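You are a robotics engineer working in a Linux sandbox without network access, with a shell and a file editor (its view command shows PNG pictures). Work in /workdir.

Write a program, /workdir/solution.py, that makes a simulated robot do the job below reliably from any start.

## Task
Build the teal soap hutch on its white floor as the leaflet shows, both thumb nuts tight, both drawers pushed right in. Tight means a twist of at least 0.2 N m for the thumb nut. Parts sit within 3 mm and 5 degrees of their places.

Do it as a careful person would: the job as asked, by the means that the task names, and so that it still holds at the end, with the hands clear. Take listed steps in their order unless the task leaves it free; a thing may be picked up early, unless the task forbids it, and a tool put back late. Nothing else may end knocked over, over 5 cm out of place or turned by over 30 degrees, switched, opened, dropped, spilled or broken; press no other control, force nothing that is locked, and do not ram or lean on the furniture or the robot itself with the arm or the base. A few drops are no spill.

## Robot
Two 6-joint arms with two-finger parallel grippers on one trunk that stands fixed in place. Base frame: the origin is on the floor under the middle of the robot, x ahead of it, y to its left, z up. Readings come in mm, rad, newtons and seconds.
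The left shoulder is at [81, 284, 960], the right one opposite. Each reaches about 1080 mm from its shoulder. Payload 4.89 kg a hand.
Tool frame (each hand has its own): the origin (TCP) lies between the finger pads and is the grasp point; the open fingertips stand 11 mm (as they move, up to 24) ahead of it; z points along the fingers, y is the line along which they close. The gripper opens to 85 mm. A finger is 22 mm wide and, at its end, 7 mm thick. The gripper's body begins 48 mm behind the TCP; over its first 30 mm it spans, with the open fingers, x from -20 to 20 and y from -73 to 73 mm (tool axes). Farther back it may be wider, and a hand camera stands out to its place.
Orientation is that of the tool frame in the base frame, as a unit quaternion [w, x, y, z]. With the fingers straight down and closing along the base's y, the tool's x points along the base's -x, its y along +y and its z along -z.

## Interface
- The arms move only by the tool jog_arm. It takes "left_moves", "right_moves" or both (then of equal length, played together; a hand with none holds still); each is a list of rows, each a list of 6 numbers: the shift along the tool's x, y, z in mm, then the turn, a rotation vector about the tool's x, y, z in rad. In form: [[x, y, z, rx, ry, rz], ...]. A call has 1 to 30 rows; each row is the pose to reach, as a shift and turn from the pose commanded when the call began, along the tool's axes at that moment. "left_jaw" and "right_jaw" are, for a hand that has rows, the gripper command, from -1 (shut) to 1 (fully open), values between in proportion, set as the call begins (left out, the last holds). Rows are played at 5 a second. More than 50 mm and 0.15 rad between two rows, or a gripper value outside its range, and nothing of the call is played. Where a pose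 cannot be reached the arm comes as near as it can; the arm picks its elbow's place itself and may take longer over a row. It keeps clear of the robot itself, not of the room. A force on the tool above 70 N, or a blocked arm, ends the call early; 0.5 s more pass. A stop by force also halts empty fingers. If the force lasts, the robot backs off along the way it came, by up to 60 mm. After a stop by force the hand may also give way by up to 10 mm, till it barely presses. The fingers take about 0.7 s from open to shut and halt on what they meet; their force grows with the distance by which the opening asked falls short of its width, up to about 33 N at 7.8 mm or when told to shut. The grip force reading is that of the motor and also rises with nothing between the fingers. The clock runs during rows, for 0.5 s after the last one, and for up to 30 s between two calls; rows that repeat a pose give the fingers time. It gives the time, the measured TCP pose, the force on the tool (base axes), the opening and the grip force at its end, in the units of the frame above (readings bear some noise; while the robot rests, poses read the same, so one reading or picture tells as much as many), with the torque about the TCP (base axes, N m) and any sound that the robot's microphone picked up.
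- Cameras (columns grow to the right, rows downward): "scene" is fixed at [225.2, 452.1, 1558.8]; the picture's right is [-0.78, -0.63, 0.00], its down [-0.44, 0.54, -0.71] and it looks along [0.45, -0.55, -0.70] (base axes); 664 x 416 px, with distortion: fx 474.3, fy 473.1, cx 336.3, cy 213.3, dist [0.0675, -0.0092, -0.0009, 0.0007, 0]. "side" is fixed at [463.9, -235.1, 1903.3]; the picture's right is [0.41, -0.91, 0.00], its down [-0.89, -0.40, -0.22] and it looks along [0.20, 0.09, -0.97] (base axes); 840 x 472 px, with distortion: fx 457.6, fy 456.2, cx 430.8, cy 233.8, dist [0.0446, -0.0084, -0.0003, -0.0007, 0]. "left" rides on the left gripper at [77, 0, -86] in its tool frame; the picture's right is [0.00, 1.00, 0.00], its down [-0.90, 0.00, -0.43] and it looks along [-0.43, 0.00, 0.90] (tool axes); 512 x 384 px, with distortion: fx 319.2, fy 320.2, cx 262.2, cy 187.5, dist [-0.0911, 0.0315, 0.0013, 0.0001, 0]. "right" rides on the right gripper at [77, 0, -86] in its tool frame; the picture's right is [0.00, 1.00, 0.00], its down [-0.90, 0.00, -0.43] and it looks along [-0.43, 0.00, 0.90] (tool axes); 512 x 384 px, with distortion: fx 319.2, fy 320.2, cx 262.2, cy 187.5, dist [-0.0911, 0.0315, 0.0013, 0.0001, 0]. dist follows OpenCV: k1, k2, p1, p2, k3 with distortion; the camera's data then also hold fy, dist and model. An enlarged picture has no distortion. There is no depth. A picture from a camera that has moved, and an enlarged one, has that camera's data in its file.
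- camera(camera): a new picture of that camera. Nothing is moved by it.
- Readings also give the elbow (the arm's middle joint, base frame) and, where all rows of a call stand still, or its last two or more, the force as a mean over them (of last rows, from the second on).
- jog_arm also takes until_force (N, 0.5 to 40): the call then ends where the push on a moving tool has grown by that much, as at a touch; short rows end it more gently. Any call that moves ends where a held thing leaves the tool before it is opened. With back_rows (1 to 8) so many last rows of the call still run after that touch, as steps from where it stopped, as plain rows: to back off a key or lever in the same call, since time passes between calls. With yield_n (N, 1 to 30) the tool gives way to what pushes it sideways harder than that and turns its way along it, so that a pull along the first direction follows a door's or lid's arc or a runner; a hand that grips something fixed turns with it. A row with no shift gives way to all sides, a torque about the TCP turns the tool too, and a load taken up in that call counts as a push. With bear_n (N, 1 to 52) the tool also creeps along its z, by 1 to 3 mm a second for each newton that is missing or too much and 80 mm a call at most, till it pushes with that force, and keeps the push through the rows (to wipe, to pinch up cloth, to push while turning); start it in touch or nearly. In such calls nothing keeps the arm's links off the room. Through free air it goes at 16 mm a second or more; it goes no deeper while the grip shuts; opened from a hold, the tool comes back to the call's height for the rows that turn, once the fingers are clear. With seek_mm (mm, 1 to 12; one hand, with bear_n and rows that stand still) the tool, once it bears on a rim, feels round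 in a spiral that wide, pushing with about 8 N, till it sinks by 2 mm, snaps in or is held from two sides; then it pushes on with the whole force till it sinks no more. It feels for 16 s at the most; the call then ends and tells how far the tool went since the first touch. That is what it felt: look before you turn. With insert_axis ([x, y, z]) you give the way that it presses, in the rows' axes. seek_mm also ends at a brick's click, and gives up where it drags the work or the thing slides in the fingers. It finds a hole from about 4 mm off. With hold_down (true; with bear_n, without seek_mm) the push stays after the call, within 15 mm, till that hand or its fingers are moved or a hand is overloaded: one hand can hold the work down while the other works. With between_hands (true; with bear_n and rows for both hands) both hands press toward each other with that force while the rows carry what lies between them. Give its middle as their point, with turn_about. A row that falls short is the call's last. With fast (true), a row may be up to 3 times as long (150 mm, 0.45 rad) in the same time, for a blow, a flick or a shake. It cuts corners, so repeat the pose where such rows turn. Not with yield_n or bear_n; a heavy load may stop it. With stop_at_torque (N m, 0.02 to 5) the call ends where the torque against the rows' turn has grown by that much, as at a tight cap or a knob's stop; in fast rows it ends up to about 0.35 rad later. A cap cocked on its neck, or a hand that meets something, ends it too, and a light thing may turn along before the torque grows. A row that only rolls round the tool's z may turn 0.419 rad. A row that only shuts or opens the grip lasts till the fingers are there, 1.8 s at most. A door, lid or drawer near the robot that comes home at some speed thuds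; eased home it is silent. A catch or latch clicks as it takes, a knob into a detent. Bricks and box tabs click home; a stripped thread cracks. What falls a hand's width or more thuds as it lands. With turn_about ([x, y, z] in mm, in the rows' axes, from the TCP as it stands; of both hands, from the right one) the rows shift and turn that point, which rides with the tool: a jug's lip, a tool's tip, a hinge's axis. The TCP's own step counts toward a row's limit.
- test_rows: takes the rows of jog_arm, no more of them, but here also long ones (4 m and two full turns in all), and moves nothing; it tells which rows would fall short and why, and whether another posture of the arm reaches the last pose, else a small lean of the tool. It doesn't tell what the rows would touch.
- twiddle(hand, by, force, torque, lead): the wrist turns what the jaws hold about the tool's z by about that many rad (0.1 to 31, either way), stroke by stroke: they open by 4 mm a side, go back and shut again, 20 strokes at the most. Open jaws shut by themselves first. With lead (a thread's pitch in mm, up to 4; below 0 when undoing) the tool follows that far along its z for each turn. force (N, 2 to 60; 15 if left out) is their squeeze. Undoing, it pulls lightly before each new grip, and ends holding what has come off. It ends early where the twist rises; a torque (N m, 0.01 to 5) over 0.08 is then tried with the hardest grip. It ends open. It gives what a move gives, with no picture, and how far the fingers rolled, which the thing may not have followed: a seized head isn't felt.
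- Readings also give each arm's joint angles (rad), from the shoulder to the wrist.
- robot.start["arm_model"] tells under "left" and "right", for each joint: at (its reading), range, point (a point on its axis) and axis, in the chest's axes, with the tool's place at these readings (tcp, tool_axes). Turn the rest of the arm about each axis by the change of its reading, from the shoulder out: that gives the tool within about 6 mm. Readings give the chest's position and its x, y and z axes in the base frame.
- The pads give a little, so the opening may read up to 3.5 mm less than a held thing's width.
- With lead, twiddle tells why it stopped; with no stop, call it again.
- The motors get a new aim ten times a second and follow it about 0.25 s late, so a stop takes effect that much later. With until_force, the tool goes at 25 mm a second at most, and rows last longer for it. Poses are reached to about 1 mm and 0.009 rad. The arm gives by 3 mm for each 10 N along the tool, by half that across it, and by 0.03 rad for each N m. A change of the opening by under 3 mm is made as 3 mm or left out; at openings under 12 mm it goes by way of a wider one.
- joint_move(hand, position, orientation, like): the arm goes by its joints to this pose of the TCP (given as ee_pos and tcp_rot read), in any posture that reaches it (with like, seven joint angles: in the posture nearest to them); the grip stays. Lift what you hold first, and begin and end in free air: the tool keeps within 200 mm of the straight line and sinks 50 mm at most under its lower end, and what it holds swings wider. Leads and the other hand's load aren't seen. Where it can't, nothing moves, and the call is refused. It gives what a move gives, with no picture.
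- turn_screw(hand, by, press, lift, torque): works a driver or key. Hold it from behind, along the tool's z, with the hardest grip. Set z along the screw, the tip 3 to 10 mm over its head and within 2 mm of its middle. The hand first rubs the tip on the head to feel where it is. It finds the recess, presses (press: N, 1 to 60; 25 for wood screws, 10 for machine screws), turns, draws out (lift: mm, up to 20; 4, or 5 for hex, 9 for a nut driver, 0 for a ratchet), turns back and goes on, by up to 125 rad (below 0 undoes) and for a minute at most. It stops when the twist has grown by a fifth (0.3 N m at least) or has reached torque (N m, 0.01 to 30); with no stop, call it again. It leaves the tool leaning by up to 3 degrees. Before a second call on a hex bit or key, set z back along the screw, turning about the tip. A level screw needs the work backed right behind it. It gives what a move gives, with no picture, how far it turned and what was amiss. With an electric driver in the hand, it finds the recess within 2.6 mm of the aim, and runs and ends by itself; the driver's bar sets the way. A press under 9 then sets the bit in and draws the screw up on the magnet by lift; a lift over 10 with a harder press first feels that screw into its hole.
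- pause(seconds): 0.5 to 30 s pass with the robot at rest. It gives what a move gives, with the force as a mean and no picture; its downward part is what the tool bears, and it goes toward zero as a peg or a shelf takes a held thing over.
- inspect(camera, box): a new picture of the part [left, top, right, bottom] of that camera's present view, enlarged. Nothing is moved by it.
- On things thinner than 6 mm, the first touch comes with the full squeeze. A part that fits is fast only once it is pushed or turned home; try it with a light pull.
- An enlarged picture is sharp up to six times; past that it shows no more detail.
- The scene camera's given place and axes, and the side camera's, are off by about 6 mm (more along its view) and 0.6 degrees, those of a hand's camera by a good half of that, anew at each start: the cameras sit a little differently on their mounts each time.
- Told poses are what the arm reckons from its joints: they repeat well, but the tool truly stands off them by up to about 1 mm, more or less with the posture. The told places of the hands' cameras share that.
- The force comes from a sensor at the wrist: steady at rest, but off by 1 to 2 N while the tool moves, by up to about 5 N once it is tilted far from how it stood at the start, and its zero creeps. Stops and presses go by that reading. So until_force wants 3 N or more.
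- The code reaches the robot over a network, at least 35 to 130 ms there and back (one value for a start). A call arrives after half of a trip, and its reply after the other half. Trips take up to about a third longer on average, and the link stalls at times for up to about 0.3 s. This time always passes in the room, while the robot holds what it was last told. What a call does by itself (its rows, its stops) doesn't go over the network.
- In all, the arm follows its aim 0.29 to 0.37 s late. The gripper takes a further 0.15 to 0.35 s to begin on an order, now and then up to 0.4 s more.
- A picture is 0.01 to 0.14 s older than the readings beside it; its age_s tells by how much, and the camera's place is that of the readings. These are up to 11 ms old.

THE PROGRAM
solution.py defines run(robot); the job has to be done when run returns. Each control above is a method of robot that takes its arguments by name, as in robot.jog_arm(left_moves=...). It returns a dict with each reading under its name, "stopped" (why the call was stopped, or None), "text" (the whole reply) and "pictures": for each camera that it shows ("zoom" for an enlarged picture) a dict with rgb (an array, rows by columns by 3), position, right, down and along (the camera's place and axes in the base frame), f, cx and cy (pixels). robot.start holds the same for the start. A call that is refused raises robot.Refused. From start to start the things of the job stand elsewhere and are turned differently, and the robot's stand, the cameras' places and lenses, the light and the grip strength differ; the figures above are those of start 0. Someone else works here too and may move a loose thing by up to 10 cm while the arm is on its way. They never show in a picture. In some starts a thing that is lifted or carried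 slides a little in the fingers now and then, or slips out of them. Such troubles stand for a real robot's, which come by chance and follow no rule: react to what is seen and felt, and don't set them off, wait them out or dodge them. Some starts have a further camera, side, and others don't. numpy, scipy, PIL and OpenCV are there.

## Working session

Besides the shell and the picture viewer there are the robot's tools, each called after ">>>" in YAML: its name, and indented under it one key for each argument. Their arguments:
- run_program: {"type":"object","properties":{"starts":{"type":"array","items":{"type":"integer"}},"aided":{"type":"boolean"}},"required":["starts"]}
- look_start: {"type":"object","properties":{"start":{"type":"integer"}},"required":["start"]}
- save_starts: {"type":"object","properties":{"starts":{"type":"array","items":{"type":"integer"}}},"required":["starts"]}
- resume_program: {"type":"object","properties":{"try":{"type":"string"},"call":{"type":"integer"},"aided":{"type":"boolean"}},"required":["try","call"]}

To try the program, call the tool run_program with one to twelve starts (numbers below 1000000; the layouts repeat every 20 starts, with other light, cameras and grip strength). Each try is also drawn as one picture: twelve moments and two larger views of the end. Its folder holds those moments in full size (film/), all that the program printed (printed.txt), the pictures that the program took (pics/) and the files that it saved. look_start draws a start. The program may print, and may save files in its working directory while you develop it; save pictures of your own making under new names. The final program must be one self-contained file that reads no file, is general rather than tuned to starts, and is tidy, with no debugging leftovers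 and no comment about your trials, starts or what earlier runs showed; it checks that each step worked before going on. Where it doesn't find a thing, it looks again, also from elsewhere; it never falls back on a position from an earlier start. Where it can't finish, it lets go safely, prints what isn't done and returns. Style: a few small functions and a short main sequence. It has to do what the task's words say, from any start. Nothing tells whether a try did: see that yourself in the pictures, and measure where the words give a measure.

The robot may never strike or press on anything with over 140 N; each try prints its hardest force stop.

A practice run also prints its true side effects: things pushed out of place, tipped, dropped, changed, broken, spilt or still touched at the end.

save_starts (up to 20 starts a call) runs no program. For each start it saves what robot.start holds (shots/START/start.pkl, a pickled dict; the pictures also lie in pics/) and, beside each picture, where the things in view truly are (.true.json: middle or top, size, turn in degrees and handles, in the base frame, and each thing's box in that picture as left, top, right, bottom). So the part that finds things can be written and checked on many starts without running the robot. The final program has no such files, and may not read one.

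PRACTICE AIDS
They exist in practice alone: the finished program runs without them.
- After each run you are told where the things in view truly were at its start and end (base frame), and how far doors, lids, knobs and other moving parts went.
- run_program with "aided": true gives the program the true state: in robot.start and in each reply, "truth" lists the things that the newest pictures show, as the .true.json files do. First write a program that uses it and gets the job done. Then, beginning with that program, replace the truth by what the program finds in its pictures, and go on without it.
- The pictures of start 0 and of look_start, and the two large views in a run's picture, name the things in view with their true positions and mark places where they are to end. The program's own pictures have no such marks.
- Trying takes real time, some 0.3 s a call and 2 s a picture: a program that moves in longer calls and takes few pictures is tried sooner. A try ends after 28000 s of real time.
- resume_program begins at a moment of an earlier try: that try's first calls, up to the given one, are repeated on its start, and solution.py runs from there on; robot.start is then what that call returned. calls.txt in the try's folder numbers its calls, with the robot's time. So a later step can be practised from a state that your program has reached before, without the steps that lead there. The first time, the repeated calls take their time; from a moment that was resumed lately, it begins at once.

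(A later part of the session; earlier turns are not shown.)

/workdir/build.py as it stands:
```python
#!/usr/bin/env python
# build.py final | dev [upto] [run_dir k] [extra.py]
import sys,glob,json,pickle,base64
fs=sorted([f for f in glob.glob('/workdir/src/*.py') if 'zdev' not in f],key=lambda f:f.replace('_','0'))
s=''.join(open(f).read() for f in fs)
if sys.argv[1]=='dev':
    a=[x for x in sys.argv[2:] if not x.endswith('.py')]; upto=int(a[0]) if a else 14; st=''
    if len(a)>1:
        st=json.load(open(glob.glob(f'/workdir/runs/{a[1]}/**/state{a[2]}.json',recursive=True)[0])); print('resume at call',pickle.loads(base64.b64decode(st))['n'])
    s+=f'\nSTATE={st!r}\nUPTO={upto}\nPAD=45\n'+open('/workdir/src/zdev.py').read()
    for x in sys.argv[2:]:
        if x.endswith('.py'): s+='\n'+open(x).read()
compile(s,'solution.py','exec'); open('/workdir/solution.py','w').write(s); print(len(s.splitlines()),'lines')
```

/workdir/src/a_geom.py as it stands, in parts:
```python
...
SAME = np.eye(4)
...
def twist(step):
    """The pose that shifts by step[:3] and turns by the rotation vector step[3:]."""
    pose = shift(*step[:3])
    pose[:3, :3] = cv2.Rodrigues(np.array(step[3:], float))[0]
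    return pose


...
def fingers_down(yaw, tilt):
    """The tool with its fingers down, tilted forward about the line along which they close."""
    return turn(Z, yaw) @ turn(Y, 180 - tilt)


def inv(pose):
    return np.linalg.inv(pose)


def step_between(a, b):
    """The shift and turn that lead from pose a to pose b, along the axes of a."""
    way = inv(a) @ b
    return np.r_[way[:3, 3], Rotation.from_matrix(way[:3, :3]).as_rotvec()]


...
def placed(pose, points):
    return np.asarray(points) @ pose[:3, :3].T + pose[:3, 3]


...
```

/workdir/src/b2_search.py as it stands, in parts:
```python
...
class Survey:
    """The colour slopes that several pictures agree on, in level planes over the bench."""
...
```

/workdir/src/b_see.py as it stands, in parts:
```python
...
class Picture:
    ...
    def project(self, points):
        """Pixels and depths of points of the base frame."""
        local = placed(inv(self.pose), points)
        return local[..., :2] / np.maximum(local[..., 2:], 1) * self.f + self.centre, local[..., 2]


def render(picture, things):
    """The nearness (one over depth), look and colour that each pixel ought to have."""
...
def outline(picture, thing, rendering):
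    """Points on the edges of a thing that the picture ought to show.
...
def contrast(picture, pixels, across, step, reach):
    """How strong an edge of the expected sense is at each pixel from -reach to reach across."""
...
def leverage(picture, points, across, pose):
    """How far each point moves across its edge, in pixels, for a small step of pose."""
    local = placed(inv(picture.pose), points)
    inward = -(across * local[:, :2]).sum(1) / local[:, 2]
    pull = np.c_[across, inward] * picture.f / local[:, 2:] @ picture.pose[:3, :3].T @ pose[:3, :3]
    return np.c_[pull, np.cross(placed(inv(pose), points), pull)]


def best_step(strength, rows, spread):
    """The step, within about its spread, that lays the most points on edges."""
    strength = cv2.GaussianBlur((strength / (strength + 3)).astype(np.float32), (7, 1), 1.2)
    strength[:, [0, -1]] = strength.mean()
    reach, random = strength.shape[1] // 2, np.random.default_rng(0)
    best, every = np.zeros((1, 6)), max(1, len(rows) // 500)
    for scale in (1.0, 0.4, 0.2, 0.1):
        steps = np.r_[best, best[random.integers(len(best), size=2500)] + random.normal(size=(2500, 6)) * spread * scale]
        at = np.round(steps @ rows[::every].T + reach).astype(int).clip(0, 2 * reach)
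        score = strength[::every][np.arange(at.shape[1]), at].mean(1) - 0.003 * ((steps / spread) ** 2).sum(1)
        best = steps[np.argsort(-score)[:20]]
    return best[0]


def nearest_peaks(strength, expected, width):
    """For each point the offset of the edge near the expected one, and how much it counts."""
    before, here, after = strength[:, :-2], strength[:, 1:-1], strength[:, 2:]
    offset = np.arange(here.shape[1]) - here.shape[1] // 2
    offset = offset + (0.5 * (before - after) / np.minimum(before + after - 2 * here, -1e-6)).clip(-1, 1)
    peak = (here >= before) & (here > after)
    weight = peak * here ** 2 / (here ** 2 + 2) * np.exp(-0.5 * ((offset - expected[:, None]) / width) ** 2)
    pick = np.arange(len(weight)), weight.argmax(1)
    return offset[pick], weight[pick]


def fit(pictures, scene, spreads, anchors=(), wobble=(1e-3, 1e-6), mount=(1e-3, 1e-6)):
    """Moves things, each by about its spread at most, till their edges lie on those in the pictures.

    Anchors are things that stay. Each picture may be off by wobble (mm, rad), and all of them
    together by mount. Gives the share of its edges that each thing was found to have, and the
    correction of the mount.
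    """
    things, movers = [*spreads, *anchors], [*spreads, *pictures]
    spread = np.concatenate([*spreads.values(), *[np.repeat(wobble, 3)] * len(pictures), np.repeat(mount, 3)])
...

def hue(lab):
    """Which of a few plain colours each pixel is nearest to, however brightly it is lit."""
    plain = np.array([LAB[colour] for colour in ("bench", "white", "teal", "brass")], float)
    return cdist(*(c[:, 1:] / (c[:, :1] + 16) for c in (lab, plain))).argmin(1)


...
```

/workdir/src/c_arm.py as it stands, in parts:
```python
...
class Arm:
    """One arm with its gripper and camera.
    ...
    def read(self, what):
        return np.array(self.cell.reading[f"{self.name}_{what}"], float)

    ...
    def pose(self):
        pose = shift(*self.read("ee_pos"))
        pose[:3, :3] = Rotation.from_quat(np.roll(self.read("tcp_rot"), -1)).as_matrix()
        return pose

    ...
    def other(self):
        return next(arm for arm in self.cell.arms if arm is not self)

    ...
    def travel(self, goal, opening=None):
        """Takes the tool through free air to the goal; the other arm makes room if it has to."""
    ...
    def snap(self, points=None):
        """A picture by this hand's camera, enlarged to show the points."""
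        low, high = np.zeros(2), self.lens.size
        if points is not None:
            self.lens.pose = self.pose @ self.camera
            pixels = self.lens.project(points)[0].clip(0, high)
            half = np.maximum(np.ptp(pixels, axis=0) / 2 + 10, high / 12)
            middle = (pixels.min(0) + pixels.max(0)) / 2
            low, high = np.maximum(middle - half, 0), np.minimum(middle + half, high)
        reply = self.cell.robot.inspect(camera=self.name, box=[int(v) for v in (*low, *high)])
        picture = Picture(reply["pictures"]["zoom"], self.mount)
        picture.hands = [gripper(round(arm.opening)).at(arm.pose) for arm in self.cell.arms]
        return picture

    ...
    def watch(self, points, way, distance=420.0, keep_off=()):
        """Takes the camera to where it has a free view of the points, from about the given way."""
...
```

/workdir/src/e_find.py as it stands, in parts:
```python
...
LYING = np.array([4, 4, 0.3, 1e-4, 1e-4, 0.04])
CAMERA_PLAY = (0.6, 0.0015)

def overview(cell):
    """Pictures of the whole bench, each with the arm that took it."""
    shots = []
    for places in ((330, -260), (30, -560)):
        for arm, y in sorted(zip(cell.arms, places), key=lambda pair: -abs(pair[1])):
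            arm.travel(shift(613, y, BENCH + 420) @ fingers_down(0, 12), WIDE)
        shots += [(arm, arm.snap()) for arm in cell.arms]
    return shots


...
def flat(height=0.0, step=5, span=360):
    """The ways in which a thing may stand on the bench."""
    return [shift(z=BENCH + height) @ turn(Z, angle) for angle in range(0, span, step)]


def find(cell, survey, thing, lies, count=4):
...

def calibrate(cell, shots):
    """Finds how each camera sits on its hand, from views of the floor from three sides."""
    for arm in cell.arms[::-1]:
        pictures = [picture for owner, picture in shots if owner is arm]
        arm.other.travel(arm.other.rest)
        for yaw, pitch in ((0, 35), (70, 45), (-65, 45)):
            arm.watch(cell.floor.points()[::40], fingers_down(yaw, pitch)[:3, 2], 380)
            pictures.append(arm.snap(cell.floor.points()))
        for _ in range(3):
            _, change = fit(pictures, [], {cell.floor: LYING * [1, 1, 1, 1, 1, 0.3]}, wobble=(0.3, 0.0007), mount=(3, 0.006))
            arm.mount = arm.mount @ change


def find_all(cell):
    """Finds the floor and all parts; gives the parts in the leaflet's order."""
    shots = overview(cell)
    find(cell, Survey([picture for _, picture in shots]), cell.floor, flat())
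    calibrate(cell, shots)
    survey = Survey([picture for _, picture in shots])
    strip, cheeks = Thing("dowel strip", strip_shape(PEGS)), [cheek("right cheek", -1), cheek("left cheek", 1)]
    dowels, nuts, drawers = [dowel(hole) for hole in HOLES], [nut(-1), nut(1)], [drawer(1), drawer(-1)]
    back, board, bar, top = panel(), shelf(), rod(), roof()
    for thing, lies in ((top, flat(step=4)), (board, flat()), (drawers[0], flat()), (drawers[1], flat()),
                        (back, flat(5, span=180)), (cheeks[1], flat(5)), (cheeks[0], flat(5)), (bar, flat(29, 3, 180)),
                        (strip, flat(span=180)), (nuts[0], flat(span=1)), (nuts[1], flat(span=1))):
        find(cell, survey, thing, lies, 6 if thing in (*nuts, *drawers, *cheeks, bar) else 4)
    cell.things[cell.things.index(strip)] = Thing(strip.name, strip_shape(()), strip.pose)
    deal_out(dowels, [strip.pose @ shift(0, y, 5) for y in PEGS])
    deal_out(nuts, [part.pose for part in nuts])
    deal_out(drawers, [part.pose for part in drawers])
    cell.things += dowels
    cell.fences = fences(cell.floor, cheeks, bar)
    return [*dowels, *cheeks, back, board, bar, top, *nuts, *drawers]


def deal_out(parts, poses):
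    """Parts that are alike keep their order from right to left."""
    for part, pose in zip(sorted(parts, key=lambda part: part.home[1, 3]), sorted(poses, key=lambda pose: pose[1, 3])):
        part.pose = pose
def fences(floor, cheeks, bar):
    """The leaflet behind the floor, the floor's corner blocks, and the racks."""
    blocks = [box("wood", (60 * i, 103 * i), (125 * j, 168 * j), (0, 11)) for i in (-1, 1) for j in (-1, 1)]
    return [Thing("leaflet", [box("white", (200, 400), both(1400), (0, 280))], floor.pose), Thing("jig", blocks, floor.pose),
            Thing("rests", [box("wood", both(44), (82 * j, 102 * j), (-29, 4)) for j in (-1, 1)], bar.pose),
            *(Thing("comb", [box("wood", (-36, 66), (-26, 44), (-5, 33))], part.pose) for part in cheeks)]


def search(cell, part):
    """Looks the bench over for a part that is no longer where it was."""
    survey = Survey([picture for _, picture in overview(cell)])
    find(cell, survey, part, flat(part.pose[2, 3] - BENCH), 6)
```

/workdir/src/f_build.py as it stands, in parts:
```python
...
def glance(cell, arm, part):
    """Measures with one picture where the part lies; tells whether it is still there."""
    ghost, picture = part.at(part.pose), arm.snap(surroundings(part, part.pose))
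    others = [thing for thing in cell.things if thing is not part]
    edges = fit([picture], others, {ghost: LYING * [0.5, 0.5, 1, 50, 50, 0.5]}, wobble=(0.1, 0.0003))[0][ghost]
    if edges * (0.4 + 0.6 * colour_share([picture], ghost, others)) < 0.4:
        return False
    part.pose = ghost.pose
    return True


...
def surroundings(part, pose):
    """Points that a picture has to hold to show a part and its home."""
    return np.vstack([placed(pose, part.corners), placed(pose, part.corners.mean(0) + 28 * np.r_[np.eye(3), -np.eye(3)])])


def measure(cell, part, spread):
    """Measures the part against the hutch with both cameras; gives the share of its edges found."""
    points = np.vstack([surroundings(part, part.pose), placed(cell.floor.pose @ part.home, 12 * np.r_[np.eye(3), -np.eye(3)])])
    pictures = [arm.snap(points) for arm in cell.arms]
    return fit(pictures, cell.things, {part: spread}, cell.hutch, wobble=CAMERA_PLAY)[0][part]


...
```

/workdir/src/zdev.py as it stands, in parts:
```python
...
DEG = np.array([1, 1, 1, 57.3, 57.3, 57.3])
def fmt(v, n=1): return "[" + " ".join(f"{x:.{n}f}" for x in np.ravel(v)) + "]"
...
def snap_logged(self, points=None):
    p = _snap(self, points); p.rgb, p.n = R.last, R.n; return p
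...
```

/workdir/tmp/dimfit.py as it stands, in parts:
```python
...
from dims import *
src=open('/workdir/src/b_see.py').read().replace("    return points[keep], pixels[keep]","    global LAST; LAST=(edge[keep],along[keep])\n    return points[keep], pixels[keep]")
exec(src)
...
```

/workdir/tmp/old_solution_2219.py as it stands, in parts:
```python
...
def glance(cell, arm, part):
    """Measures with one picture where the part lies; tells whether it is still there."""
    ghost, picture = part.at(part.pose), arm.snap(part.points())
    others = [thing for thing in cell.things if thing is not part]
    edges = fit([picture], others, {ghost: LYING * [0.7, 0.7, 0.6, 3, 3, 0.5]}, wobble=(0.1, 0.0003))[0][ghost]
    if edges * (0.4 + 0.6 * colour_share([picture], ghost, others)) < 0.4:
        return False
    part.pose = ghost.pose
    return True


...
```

View /workdir/tmp/m1.png

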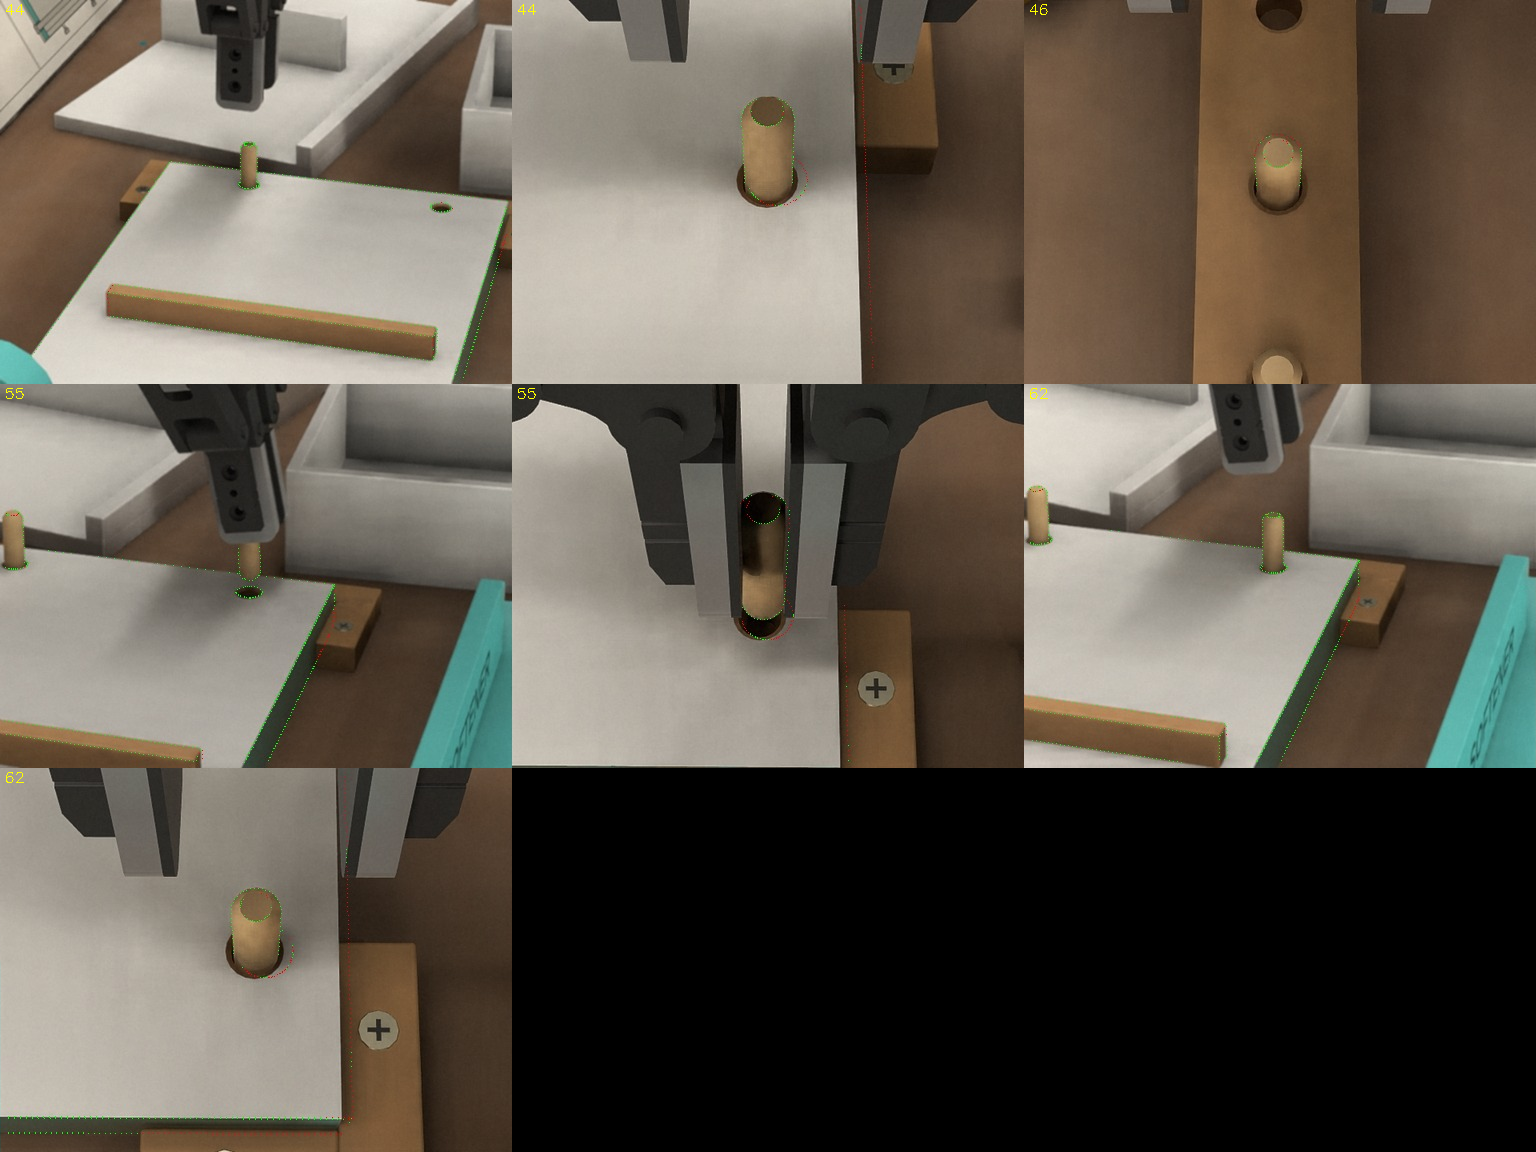

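```bash
cd /workdir; python - <<'E'
p='src/b_see.py'; s=open(p).read()
a=s.index('def best_step('); b=s.index('def nearest_peaks(')
s=s[:a]+'''def best_step(strength, rows, spread, expected):
    """The step, within about its spread, that lays the most points on edges."""
    if len(rows) < 10:
        return np.zeros(6)
    strength = cv2.GaussianBlur((strength / (strength + 3)).astype(np.float32), (7, 1), 1.2)
    strength[:, [0, -1]] = strength.mean()
    reach, random = strength.shape[1] // 2, np.random.default_rng(0)
    best, some = np.zeros((1, 6)), np.arange(len(rows))[::len(rows) // 400 + 1]
    for scale in (1.0, 0.4, 0.2, 0.1):
        steps = np.r_[best, best[random.integers(len(best), size=2000)] + random.normal(size=(2000, 6)) * spread * scale]
        at = np.round(steps @ rows[some].T + expected[some] + reach).astype(int).clip(0, 2 * reach)
        score = strength[some, at].mean(1) - 0.003 * ((steps / spread) ** 2).sum(1)
        best = steps[np.argsort(-score)[:20]]
    return best[0]


'''+s[b:]
a=s.index('def fit('); b=s.index('def hue(')
s=s[:a]+'''def edge_samples(pictures, scene, things, movers, reach):
    """For each point on the things' outlines: how the movers and the mount shift it, the contrast
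    across it, how far to trust it, and the numbers of its thing and its picture."""
    samples = []
    for picture in pictures:
        rendering = render(picture, things + [thing for thing in scene if thing not in things])
        for k, thing in enumerate(things):
            points, pixels, across, step, alone = outline(picture, thing, rendering)
            if len(points):
                rows = np.zeros((len(points), len(movers) + 1, 6))
                rows[:, -1] = rows[:, movers.index(picture)] = -leverage(picture, points, across, picture.pose)
                if thing in movers:
                    rows[:, k] = leverage(picture, points, across, thing.pose)
                samples.append((rows.reshape(len(points), -1), contrast(picture, pixels, across, step, reach),
                                np.where(alone, 0.3, 0.04), np.full(len(points), k), np.full(len(points), movers.index(picture))))
    return [np.concatenate(column) for column in zip(*samples)]


def fit(pictures, scene, spreads, anchors=(), wobble=(1e-3, 1e-6), mount=(1e-3, 1e-6)):
    """Moves things, each by about its spread at most, till their edges lie on those in the pictures.

    Anchors are things that stay. Each picture may be off by wobble (mm, rad), and all of them
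    together by mount. Gives the share of its edges that each thing was found to have, and the
    correction of the mount.
    """
    things, movers = [*spreads, *anchors], [*spreads, *pictures]
    spread = np.concatenate([*spreads.values(), *[np.repeat(wobble, 3)] * len(pictures), np.repeat(mount, 3)])
    moved = np.zeros(len(spread))
    for reach, widths in ((30, (3, 2, 1.5)), (8, (2.5, 1.5, 1, 1)), (4, (1.2, 1, 0.8, 0.8))):
        samples = edge_samples(pictures, scene, things, movers, reach)
        if not samples:
            return dict.fromkeys(things, 0.0), SAME
        rows, strength, trust, owner, source = samples
        expected = np.zeros(len(rows))
        for k in reversed(range(len(movers) if reach > 10 else 0)):
            block, mine = np.s_[6 * k:6 * k + 6], (owner == k) & (k < len(spreads))
            mine |= (source == k) & ((owner >= len(spreads)) | (mount[0] > 1))
            room = spread[block] + spread[-6:] * (k >= len(spreads))
            expected += rows[:, block] @ best_step(strength[mine], rows[mine, block], room, expected[mine])
        for width in widths:
            offset, weight = nearest_peaks(strength, expected, width)
            weighted = rows.T * (weight * trust)
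            step = np.linalg.solve(weighted @ rows + np.diag(spread ** -2.0), weighted @ offset - moved / spread ** 2)
            expected = rows @ step
        moved += step
        for k, mover in enumerate(movers):
            mover.pose = mover.pose @ twist(step[6 * k:6 * k + 6] + step[-6:] * (mover in pictures))
    found = {thing: (weight[owner == k] > 0.2).sum() / ((owner == k).sum() + 5) for k, thing in enumerate(things)}
    return found, twist(moved[-6:])


'''+s[b:]
open(p,'w').write(s)
p='src/c_arm.py'; s=open(p).read()
s=s.replace('''            pixels = self.lens.project(points)[0].clip(0, high)
            half = np.maximum(np.ptp(pixels, axis=0) / 2 + 10, high / 12)
''','''            pixels, depth = self.lens.project(points)
            pixels = pixels.clip(0, high)
            half = np.maximum(np.ptp(pixels, axis=0) / 2 + 10, high * np.clip(42 / depth.mean(), 1 / 12, 1))
''')
open(p,'w').write(s)
p='src/e_find.py'; s=open(p).read()
a=s.index('def calibrate('); b=s.index('    strip, cheeks =')
s=s[:a]+'''def calibrate(cell, arm, pictures):
    """Finds how the camera sits on its hand, and with that more exactly where the things are."""
    spreads = {thing: LYING / 3 for thing in cell.things}
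    arm.mount = arm.mount @ fit(pictures, [], spreads, wobble=(0.3, 0.0007), mount=(3, 0.006))[1]


def look_round(arm, thing):
    """Pictures of a thing and what stands round it, from several sides."""
    pictures = []
    for yaw, pitch, distance in ((0, 25, 260), (70, 50, 340), (0, 55, 420), (-70, 50, 340)):
        arm.watch(placed(thing.pose, thing.corners), fingers_down(yaw, pitch)[:3, 2], distance)
        pictures.append(arm.snap())
    return pictures


def find_all(cell):
    """Finds the floor and all parts; gives the parts in the leaflet's order."""
    shots = overview(cell)
    find(cell, Survey([*shots.values()][0] + [*shots.values()][1]), cell.floor, flat())
    for arm in cell.arms:
        calibrate(cell, arm, shots[arm])
    survey = Survey([*shots.values()][0] + [*shots.values()][1])
'''+s[b:]
s=s.replace("Survey([*shots.values()][0] + [*shots.values()][1])","Survey(sum(shots.values(), []))").replace("Survey([picture for _, picture in overview(cell)])","Survey(sum(overview(cell).values(), []))")
s=s.replace('''each with the arm that took it."""
    shots = []''','''by the arm that took them."""
    shots = {arm: [] for arm in cell.arms}''').replace('''        shots += [(arm, arm.snap()) for arm in cell.arms]
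''','''        for arm in cell.arms:
            shots[arm].append(arm.snap())
''')
s=s.replace('''    cell.things[cell.things.index(strip)] =''','''    cell.fences = fences(cell.floor, cheeks, bar)
    for arm, middle in zip(cell.arms, (cheeks[0], cell.floor)):
        arm.other.travel(arm.other.rest)
        shots[arm] += look_round(arm, middle)
        for _ in range(2):
            calibrate(cell, arm, shots[arm])
    cell.things[cell.things.index(strip)] =''').replace('''    cell.things += dowels
    cell.fences = fences(cell.floor, cheeks, bar)
''','''    cell.things += dowels
''')
open(p,'w').write(s)
p='src/f_build.py'; s=open(p).read()
s=s.replace("arm.snap(surroundings(part, part.pose))","arm.snap(part.points())").replace("points = np.vstack([surroundings(part, part.pose), placed(cell.floor.pose @ part.home, 12 * np.r_[np.eye(3), -np.eye(3)])])","points = part.points()")
open(p,'w').write(s)
p='src/e_find.py'; s=open(p).read()
s=s.replace("CAMERA_PLAY = (0.6, 0.0015)","CAMERA_PLAY = (1.0, 0.002)")
open(p,'w').write(s)
E
cat > tmp/calx.py <<'E'
_cal = calibrate
LOGS = []
def calibrate(cell, arm, pictures):
    if len(pictures) > 2: pickle.dump(([(t.name, t.pose) for t in cell.things], arm.mount, [(p.rgb, p.f, p.centre, p.told, [(h.pose, round(85)) for h in p.hands]) for p in pictures]), open(f"cal_{arm.name}.pkl", "wb"))
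    _cal(cell, arm, pictures)
    print("CAL", arm.name, len(pictures), fmt(step_between(SAME, arm.mount) * DEG, 2), "floor", fmt(step_between(SAME, cell.floor.pose) * DEG, 2)[:], [fmt(t.pose[:3, 3]) for t in cell.things if t.name == "dowel strip"])
def snap_told(self, points=None):
    p = snap_logged(self, points); p.told = p.pose @ inv(self.mount); return p
Arm.snap = snap_told
E
python build.py dev 0 tmp/calx.py
```

```text
1145 lines
```

>>> run_program:
  starts: [0,5,16,3]

```text
start 0: the program ran to its end; ended at 77 s after 26 calls; force stops 0; side effects: none; picture: runs/012_start0/film.png
truly, at the start (base frame, mm): hutch dowel middle [650.0, 279.0, 762.0], turned -90.0 degrees; hutch dowel middle [650.0, 243.0, 762.0], turned -90.0 degrees; hutch dowel middle [650.0, 207.0, 762.0], turned -90.0 degrees; hutch dowel middle [650.0, 171.0, 762.0], turned -90.0 degrees; left cheek middle [830.0, 216.0, 840.0], turned -90.0 degrees; right cheek middle [830.0, 154.0, 840.0], turned -90.0 degrees; back panel middle [835.0, 285.0, 826.0], turned 0.0 degrees; divided shelf middle [920.0, -451.0, 761.0], turned -101.0 degrees; token drawer middle [712.0, -386.0, 765.0], turned -87.0 degrees; token drawer middle [730.0, -624.0, 765.0], turned -2.0 degrees; gallery rod middle [845.0, 85.0, 769.0], turned 0.0 degrees; hutch roof middle [669.0, -140.0, 761.0], turned -91.0 degrees; thumb nut middle [684.0, 69.0, 748.0], turned -171.0 degrees; thumb nut middle [703.0, 151.0, 748.0], turned 168.0 degrees
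truly, at the end (base frame, mm): hutch dowel middle [650.0, 279.0, 762.0], turned -90.0 degrees; hutch dowel middle [650.0, 243.0, 762.0], turned -90.0 degrees; hutch dowel middle [650.0, 207.0, 762.0], turned -90.0 degrees; hutch dowel middle [650.0, 171.0, 762.0], turned -90.0 degrees; left cheek middle [830.0, 216.0, 840.0], turned -90.0 degrees; right cheek middle [830.0, 154.0, 840.0], turned -90.0 degrees; back panel middle [835.0, 285.0, 826.0], turned 0.0 degrees; divided shelf middle [920.0, -451.0, 761.0], turned -101.0 degrees; token drawer middle [712.0, -386.0, 765.0], turned -87.0 degrees; token drawer middle [730.0, -624.0, 765.0], turned -2.0 degrees; gallery rod middle [845.0, 85.0, 769.0], turned 0.0 degrees; hutch roof middle [669.0, -140.0, 761.0], turned -91.0 degrees; thumb nut middle [684.0, 69.0, 748.0], turned -171.0 degrees; thumb nut middle [703.0, 151.0, 748.0], turned 168.0 degrees; hutch floor middle [850.0, -130.0, 755.0], turned -90.0 degrees
                                                                                                                                                                                                                                                                                                                                                                                                                                                                                                                                                                                                                                                                                                                                                                                                                                                                                                                                                                                                                                                                                                                                                                                                                                                                                                                                                                                                                                                                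                                                                                                                                                                                                                                                                                                                                                                                                                                                                                                                                                                                                                                                                                                                                                                                                                                                                                                                                                                                                    
floor [850.2 -129.1 740.0 -0.0 -0.0 0.0] mounts [-1.1 3.3 -2.0 0.5 0.0 0.0] [-0.4 -1.6 -6.4 -0.2 0.5 -0.3] | end #26 real 127s

start 5: the program ran to its end; ended at 75 s after 26 calls; force stops 0; side effects: none; picture: runs/012_start5/film.png
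truly, at the start (base frame, mm): hutch dowel middle [650.0, 129.0, 762.0], turned -90.0 degrees; hutch dowel middle [650.0, 93.0, 762.0], turned -90.0 degrees; hutch dowel middle [650.0, 57.0, 762.0], turned -90.0 degrees; hutch dowel middle [650.0, 21.0, 762.0], turned -90.0 degrees; left cheek middle [830.0, 66.0, 840.0], turned -90.0 degrees; right cheek middle [830.0, 4.0, 840.0], turned -90.0 degrees; back panel middle [835.0, 135.0, 826.0], turned 0.0 degrees; divided shelf middle [905.0, -605.0, 761.0], turned -90.0 degrees; token drawer middle [699.0, -548.0, 765.0], turned -91.0 degrees; token drawer middle [711.0, -755.0, 765.0], turned -33.0 degrees; gallery rod middle [845.0, -65.0, 769.0], turned 0.0 degrees; hutch roof middle [696.0, -259.0, 761.0], turned -91.0 degrees; thumb nut middle [632.0, -55.0, 748.0], turned 66.0 degrees; thumb nut middle [696.0, -11.0, 748.0], turned 9.0 degrees; hutch floor middle [850.0, -280.0, 755.0], turned -90.0 degrees
truly, at the end (base frame, mm): hutch dowel middle [650.0, 129.0, 762.0], turned -90.0 degrees; hutch dowel middle [650.0, 93.0, 762.0], turned -90.0 degrees; hutch dowel middle [650.0, 57.0, 762.0], turned -90.0 degrees; hutch dowel middle [650.0, 21.0, 762.0], turned -90.0 degrees; left cheek middle [830.0, 66.0, 840.0], turned -90.0 degrees; right cheek middle [830.0, 4.0, 840.0], turned -90.0 degrees; back panel middle [835.0, 135.0, 826.0], turned 0.0 degrees; divided shelf middle [905.0, -605.0, 761.0], turned -90.0 degrees; token drawer middle [699.0, -548.0, 765.0], turned -91.0 degrees; token drawer middle [711.0, -755.0, 765.0], turned -33.0 degrees; gallery rod middle [845.0, -65.0, 769.0], turned 0.0 degrees; hutch roof middle [696.0, -259.0, 761.0], turned -91.0 degrees; thumb nut middle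 [632.0, -55.0, 748.0], turned 66.0 degrees; thumb nut middle [696.0, -11.0, 748.0], turned 9.0 degrees; hutch floor middle [850.0, -280.0, 755.0], turned -90.0 degrees
                                                                                                                                                                                                                                                                                                                                                                                                                                                                                                                                                                                                                                                                                                                                                                                                                                                                                                                                                                                                                                                                                                                                                                                                                                                                                                                                                                                                                                                                                                                                                                                                                                                                                                                                                                                                                                                                                                                                                                                                                                                                                                                                                                                                                                                                                                                       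                                                                                                                                                  
floor [849.4 -278.8 739.9 -0.0 -0.0 0.0] mounts [-0.5 0.9 3.6 0.0 0.3 0.1] [0.1 3.8 -4.1 0.1 0.5 0.0] | end #26 real 120s

start 16: the program ran to its end; ended at 77 s after 26 calls; force stops 0; side effects: none; picture: runs/012_start16/film.png
truly, at the start (base frame, mm): hutch dowel middle [700.0, 329.0, 762.0], turned -90.0 degrees; hutch dowel middle [700.0, 293.0, 762.0], turned -90.0 degrees; hutch dowel middle [700.0, 257.0, 762.0], turned -90.0 degrees; hutch dowel middle [700.0, 221.0, 762.0], turned -90.0 degrees; left cheek middle [880.0, 266.0, 840.0], turned -90.0 degrees; right cheek middle [880.0, 204.0, 840.0], turned -90.0 degrees; back panel middle [885.0, 335.0, 826.0], turned 0.0 degrees; divided shelf middle [1002.0, -438.0, 761.0], turned -89.0 degrees; token drawer middle [803.0, -336.0, 765.0], turned -79.0 degrees; token drawer middle [778.0, -539.0, 765.0], turned 127.0 degrees; gallery rod middle [895.0, 135.0, 769.0], turned 0.0 degrees; hutch roof middle [731.0, -72.0, 761.0], turned -93.0 degrees; thumb nut middle [672.0, 120.0, 748.0], turned -77.0 degrees; thumb nut middle [753.0, 241.0, 748.0], turned -121.0 degrees
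truly, at the end (base frame, mm): hutch dowel middle [700.0, 329.0, 762.0], turned -90.0 degrees; hutch dowel middle [700.0, 293.0, 762.0], turned -90.0 degrees; hutch dowel middle [700.0, 257.0, 762.0], turned -90.0 degrees; hutch dowel middle [700.0, 221.0, 762.0], turned -90.0 degrees; left cheek middle [880.0, 266.0, 840.0], turned -90.0 degrees; right cheek middle [880.0, 204.0, 840.0], turned -90.0 degrees; back panel middle [885.0, 335.0, 826.0], turned 0.0 degrees; divided shelf middle [1002.0, -438.0, 761.0], turned -89.0 degrees; token drawer middle [803.0, -336.0, 765.0], turned -79.0 degrees; token drawer middle [778.0, -539.0, 765.0], turned 127.0 degrees; gallery rod middle [895.0, 135.0, 769.0], turned 0.0 degrees; hutch roof middle [731.0, -72.0, 761.0], turned -93.0 degrees; thumb nut middle [672.0, 120.0, 748.0], turned -77.0 degrees; thumb nut middle [753.0, 241.0, 748.0], turned -121.0 degrees; hutch floor middle [900.0, -80.0, 755.0], turned -90.0 degrees
                                                                                                                                                                                                                                                                                                                                                                                                                                                                                                                                                                                                                                                                                                                                                                                                                                                                                                                                                                                                                                                                                                                                                                                                                                                                                                                                                                                                                                                               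                                                                                                                                                                                                                                                                                                                                                                                                                                                                                                                                                                                                                                                                                                                                                                                                                                                                                                                                                                                                       
floor [900.5 -80.5 740.0 0.0 -0.0 -0.0] mounts [0.1 4.6 -2.4 0.2 -0.0 -0.1] [2.1 -0.6 1.5 0.2 -0.0 -0.0] | end #26 real 130s

start 3: the program ran to its end; ended at 77 s after 26 calls; force stops 0; side effects: none; picture: runs/012_start3/film.png
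truly, at the start (base frame, mm): hutch dowel middle [650.0, 329.0, 762.0], turned -90.0 degrees; hutch dowel middle [650.0, 293.0, 762.0], turned -90.0 degrees; hutch dowel middle [650.0, 257.0, 762.0], turned -90.0 degrees; hutch dowel middle [650.0, 221.0, 762.0], turned -90.0 degrees; left cheek middle [830.0, 266.0, 840.0], turned -90.0 degrees; right cheek middle [830.0, 204.0, 840.0], turned -90.0 degrees; back panel middle [835.0, 335.0, 826.0], turned 0.0 degrees; divided shelf middle [902.0, -423.0, 761.0], turned -90.0 degrees; token drawer middle [711.0, -325.0, 765.0], turned -90.0 degrees; token drawer middle [703.0, -494.0, 765.0], turned 73.0 degrees; gallery rod middle [845.0, 135.0, 769.0], turned 0.0 degrees; hutch roof middle [682.0, -87.0, 761.0], turned -96.0 degrees; thumb nut middle [646.0, 101.0, 748.0], turned -92.0 degrees; thumb nut middle [696.0, 205.0, 748.0], turned -141.0 degrees; hutch floor middle [850.0, -80.0, 755.0], turned -90.0 degrees
truly, at the end (base frame, mm): hutch dowel middle [650.0, 329.0, 762.0], turned -90.0 degrees; hutch dowel middle [650.0, 293.0, 762.0], turned -90.0 degrees; hutch dowel middle [650.0, 257.0, 762.0], turned -90.0 degrees; hutch dowel middle [650.0, 221.0, 762.0], turned -90.0 degrees; left cheek middle [830.0, 266.0, 840.0], turned -90.0 degrees; right cheek middle [830.0, 204.0, 840.0], turned -90.0 degrees; back panel middle [835.0, 335.0, 826.0], turned 0.0 degrees; divided shelf middle [902.0, -423.0, 761.0], turned -90.0 degrees; token drawer middle [711.0, -325.0, 765.0], turned -90.0 degrees; token drawer middle [703.0, -494.0, 765.0], turned 73.0 degrees; gallery rod middle [845.0, 135.0, 769.0], turned 0.0 degrees; hutch roof middle [682.0, -87.0, 761.0], turned -96.0 degrees; thumb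 nut middle [646.0, 101.0, 748.0], turned -92.0 degrees; thumb nut middle [696.0, 205.0, 748.0], turned -141.0 degrees; hutch floor middle [850.0, -80.0, 755.0], turned -90.0 degrees
                                                                                                                                                                                                                                                                                                                                                                                                                                                                                                                                                                                                                                                                                                                                                                                                                                                                                                                                                                                                                                                                                                                                                                                                                                                                                                                                                                                                                                                                                                                                                                                                                                                                                                                                                                                                                                                                                                                                                                                                                                                                                                                                                                                                                                                                                                         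                                                                                                                                                             
floor [849.6 -79.4 739.9 0.0 -0.0 -0.1] mounts [-0.3 0.4 -3.4 0.3 0.2 -0.3] [0.8 -2.4 4.0 -0.1 0.3 -0.1] | end #26 real 129s
```

```bash
cd /workdir; for s in 0 5 16 3; do echo "-- $s"; grep -E "^CAL" runs/012_start$s/printed.txt | sed 's/-0.00/0/g; s/ 0.00/ 0/g' | cut -c1-150 | tail -4;  grep -E "cands (left|right|rod|thumb|back)" runs/012_start$s/printed.txt | sed 's/ cands //; s/ 7[0-9][0-9]\]/]/g' | tr '\n' ';' | cut -c1-520; echo; done
```

```text
-- 0
CAL left 6 [-1.15 3.17 -1.89 0.48 0.01 0.04] floor [851.43 -129.80 739.93 0 0 0.02] ['[651.7 223.9 740.0]']
CAL left 6 [-1.13 3.28 -1.96 0.50 0.02 0.03] floor [851.37 -129.74 739.96 0 0 0.02] ['[651.5 223.9 740.0]']
CAL right 6 [-0.45 -1.61 -6.39 -0.19 0.50 -0.27] floor [850.30 -129.16 739.98 0 0 0.02] ['[651.3 223.7 740.0]']
CAL right 6 [-0.37 -1.57 -6.43 -0.18 0.49 -0.26] floor [850.23 -129.12 739.98 0 0 0.01] ['[651.2 223.7 740.0]']
back panel: 0.82@[838 283]90 0.58@[860 283]90 0.47@[886 283]89;left cheek: 0.63@[832 219]0 0.50@[833 149]-0 0.28@[864 216]-2;right cheek: 0.76@[833 149]-0;rod: 0.69@[846 84]90 0.51@[758 -92]-0 0.50@[816 84]90;thumb nut: 0.64@[706 152]-0 0.62@[688 69]0;thumb nut: 0.64@[706 151]-0 0.62@[688 69]0;

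-- 5
CAL left 6 [-0.70 0.57 3.34 -0.03 0.34 0.15] floor [847.04 -279.71 739.98 0 0 -0.06] ['[648.0 74.4 740.0]']
CAL left 6 [-0.54 0.89 3.64 0.02 0.34 0.15] floor [847.04 -279.32 740.00 0 0 -0.05] ['[648.0 74.5 740.0]']
CAL right 6 [0.20 3.67 -4.20 0.06 0.54 0] floor [849.36 -278.71 739.92 0 0 0.02] ['[649.4 75.5 740.0]']
CAL right 6 [0.12 3.79 -4.11 0.07 0.55 0.01] floor [849.44 -278.81 739.88 0 0 0.01] ['[649.8 75.7 740.0]']
back panel: 0.73@[833 133]90 0.46@[863 132]90;left cheek: 0.73@[826 68]0 0.62@[826 -2]0 0.36@[913 -3]179;right cheek: 0.79@[826 -2]0;rod: 0.69@[840 -68]90 0.48@[789 -68]90 0.47@[814 -68]90;thumb nut: 0.59@[692 -13]-0 0.52@[629 -57]0;thumb nut: 0.52@[629 -57]0 0.51@[692 -13]-0;

-- 16
CAL left 6 [-0.10 4.37 -2.45 0.14 -0.04 -0.13] floor [898.64 -79.78 740.07 0 0 -0.18] ['[699.7 274.6 740.0]']
CAL left 6 [0.08 4.56 -2.35 0.17 -0.05 -0.14] floor [898.61 -79.64 740.10 0 0 -0.16] ['[699.7 274.8 740.0]']
CAL right 6 [1.85 -0.65 1.39 0.21 -0.01 -0.01] floor [900.56 -80.61 740.05 0 0 -0.04] ['[700.0 274.7 740.0]']
CAL right 6 [2.12 -0.59 1.49 0.22 -0.04 -0.03] floor [900.48 -80.55 740.02 0 0 -0.04] ['[700.2 274.6 740.0]']
back panel: 0.85@[883 332]90 0.65@[908 332]90 0.60@[932 332]90;left cheek: 0.70@[878 268]-0 0.50@[878 198]-0 0.50@[899 267]-1;right cheek: 0.75@[877 198]0 0.73@[882 198]0;rod: 0.70@[893 134]90 0.53@[876 134]90 0.53@[959 134]90;thumb nut: 0.57@[671 120]-0 0.54@[751 240]0;thumb nut: 0.59@[671 119]-0 0.54@[751 240]0;

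-- 3
CAL left 6 [-0.42 0.31 -3.47 0.25 0.24 -0.29] floor [849.38 -80.74 740.07 0 0 -0.05] ['[649.8 273.8 740.0]']
CAL left 6 [-0.33 0.36 -3.44 0.26 0.24 -0.28] floor [849.34 -80.65 740.06 0 0 -0.04] ['[649.7 273.9 740.0]']
CAL right 6 [0.71 -2.40 3.89 -0.06 0.26 -0.07] floor [849.66 -79.43 739.99 0 0 -0.04] ['[650.0 274.1 740.0]']
CAL right 6 [0.80 -2.39 3.99 -0.05 0.26 -0.06] floor [849.65 -79.43 739.94 0 0 -0.06] ['[650.2 274.2 740.0]']
back panel: 0.84@[836 331]90 0.65@[861 331]90 0.63@[813 331]90;left cheek: 0.75@[831 267]-0 0.71@[824 266]-0 0.52@[831 197]-0;right cheek: 0.73@[830 197]-0;rod: 0.70@[844 132]90 0.56@[803 132]90 0.56@[827 132]90;thumb nut: 0.61@[647 100]-0 0.55@[697 203]0;thumb nut: 0.59@[647 99]-0 0.55@[697 203]0;
```

```bash
cd /workdir; python build.py dev 6 012_start0 0
```

```text
resume at call 26
1135 lines
```

>>> resume_program:
  try: "012_start0"
  call: 26

```text
start 0: the program ran to its end; ended at 162 s after 49 calls; force stops 0; side effects: none; picture: runs/013_start0/film.png
truly, at the start (base frame, mm): hutch dowel middle [650.0, 279.0, 762.0], turned -90.0 degrees; hutch dowel middle [650.0, 243.0, 762.0], turned -90.0 degrees; hutch dowel middle [650.0, 207.0, 762.0], turned -90.0 degrees; hutch dowel middle [650.0, 171.0, 762.0], turned -90.0 degrees; left cheek middle [830.0, 216.0, 840.0], turned -90.0 degrees; right cheek middle [830.0, 154.0, 840.0], turned -90.0 degrees; back panel middle [835.0, 285.0, 826.0], turned 0.0 degrees; divided shelf middle [920.0, -451.0, 761.0], turned -101.0 degrees; token drawer middle [712.0, -386.0, 765.0], turned -87.0 degrees; token drawer middle [730.0, -624.0, 765.0], turned -2.0 degrees; gallery rod middle [845.0, 85.0, 769.0], turned 0.0 degrees; hutch roof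 middle [669.0, -140.0, 761.0], turned -91.0 degrees; thumb nut middle [684.0, 69.0, 748.0], turned -171.0 degrees; thumb nut middle [703.0, 151.0, 748.0], turned 168.0 degrees
truly, at the end (base frame, mm): hutch dowel middle [650.0, 279.0, 762.0], turned -90.0 degrees; hutch dowel middle [650.0, 243.0, 762.0], turned -90.0 degrees; hutch dowel middle [795.0, -265.0, 762.0], turned 15.0 degrees; hutch dowel middle [890.0, -266.0, 762.0], turned 180.0 degrees; left cheek middle [830.0, 216.0, 840.0], turned -90.0 degrees; right cheek middle [830.0, 154.0, 840.0], turned -90.0 degrees; back panel middle [835.0, 285.0, 826.0], turned 0.0 degrees; divided shelf middle [920.0, -451.0, 761.0], turned -101.0 degrees; token drawer middle [712.0, -386.0, 765.0], turned -87.0 degrees; token drawer middle [730.0, -624.0, 765.0], turned -2.0 degrees; gallery rod middle [845.0, 85.0, 769.0], turned 0.0 degrees; hutch roof middle [669.0, -140.0, 761.0], turned -91.0 degrees; thumb nut middle [684.0, 69.0, 748.0], turned -171.0 degrees; thumb nut middle [703.0, 151.0, 748.0], turned 168.0 degrees
                                                                                                                                                                                                                                                                                                                                                                                                                                                                                                                                                                                                                                                                                                                                                                                                                                                                                                                                                                                                                                                                                                                                                                                                                                                                                                                                               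                                                                                                                                                                                                                                                                                                                                                                                                                                                                                                                                                                                                                                                                                                                                                                                                                                                    
0 dowel #26 [0.3 -0.2 -0.2] | 1 dowel #47 [0.4 0.4 0.1] | FAILED #75   File "solution.py", line 944, in search
    find(cell, survey, part, flat(part.pose[2, 3] - BENCH), 6)
    ~~~~^^^^^^^^^^^^^^^^^^^^^^^^^^^^^^^^^^^^^^^^^^^^^^^^^^^^^^
  File "solution.py", line 878, in find
    raise Trouble(f"the {thing.name} was not found")
<run_path>.Trouble: the dowel was not found
 real 98s
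```

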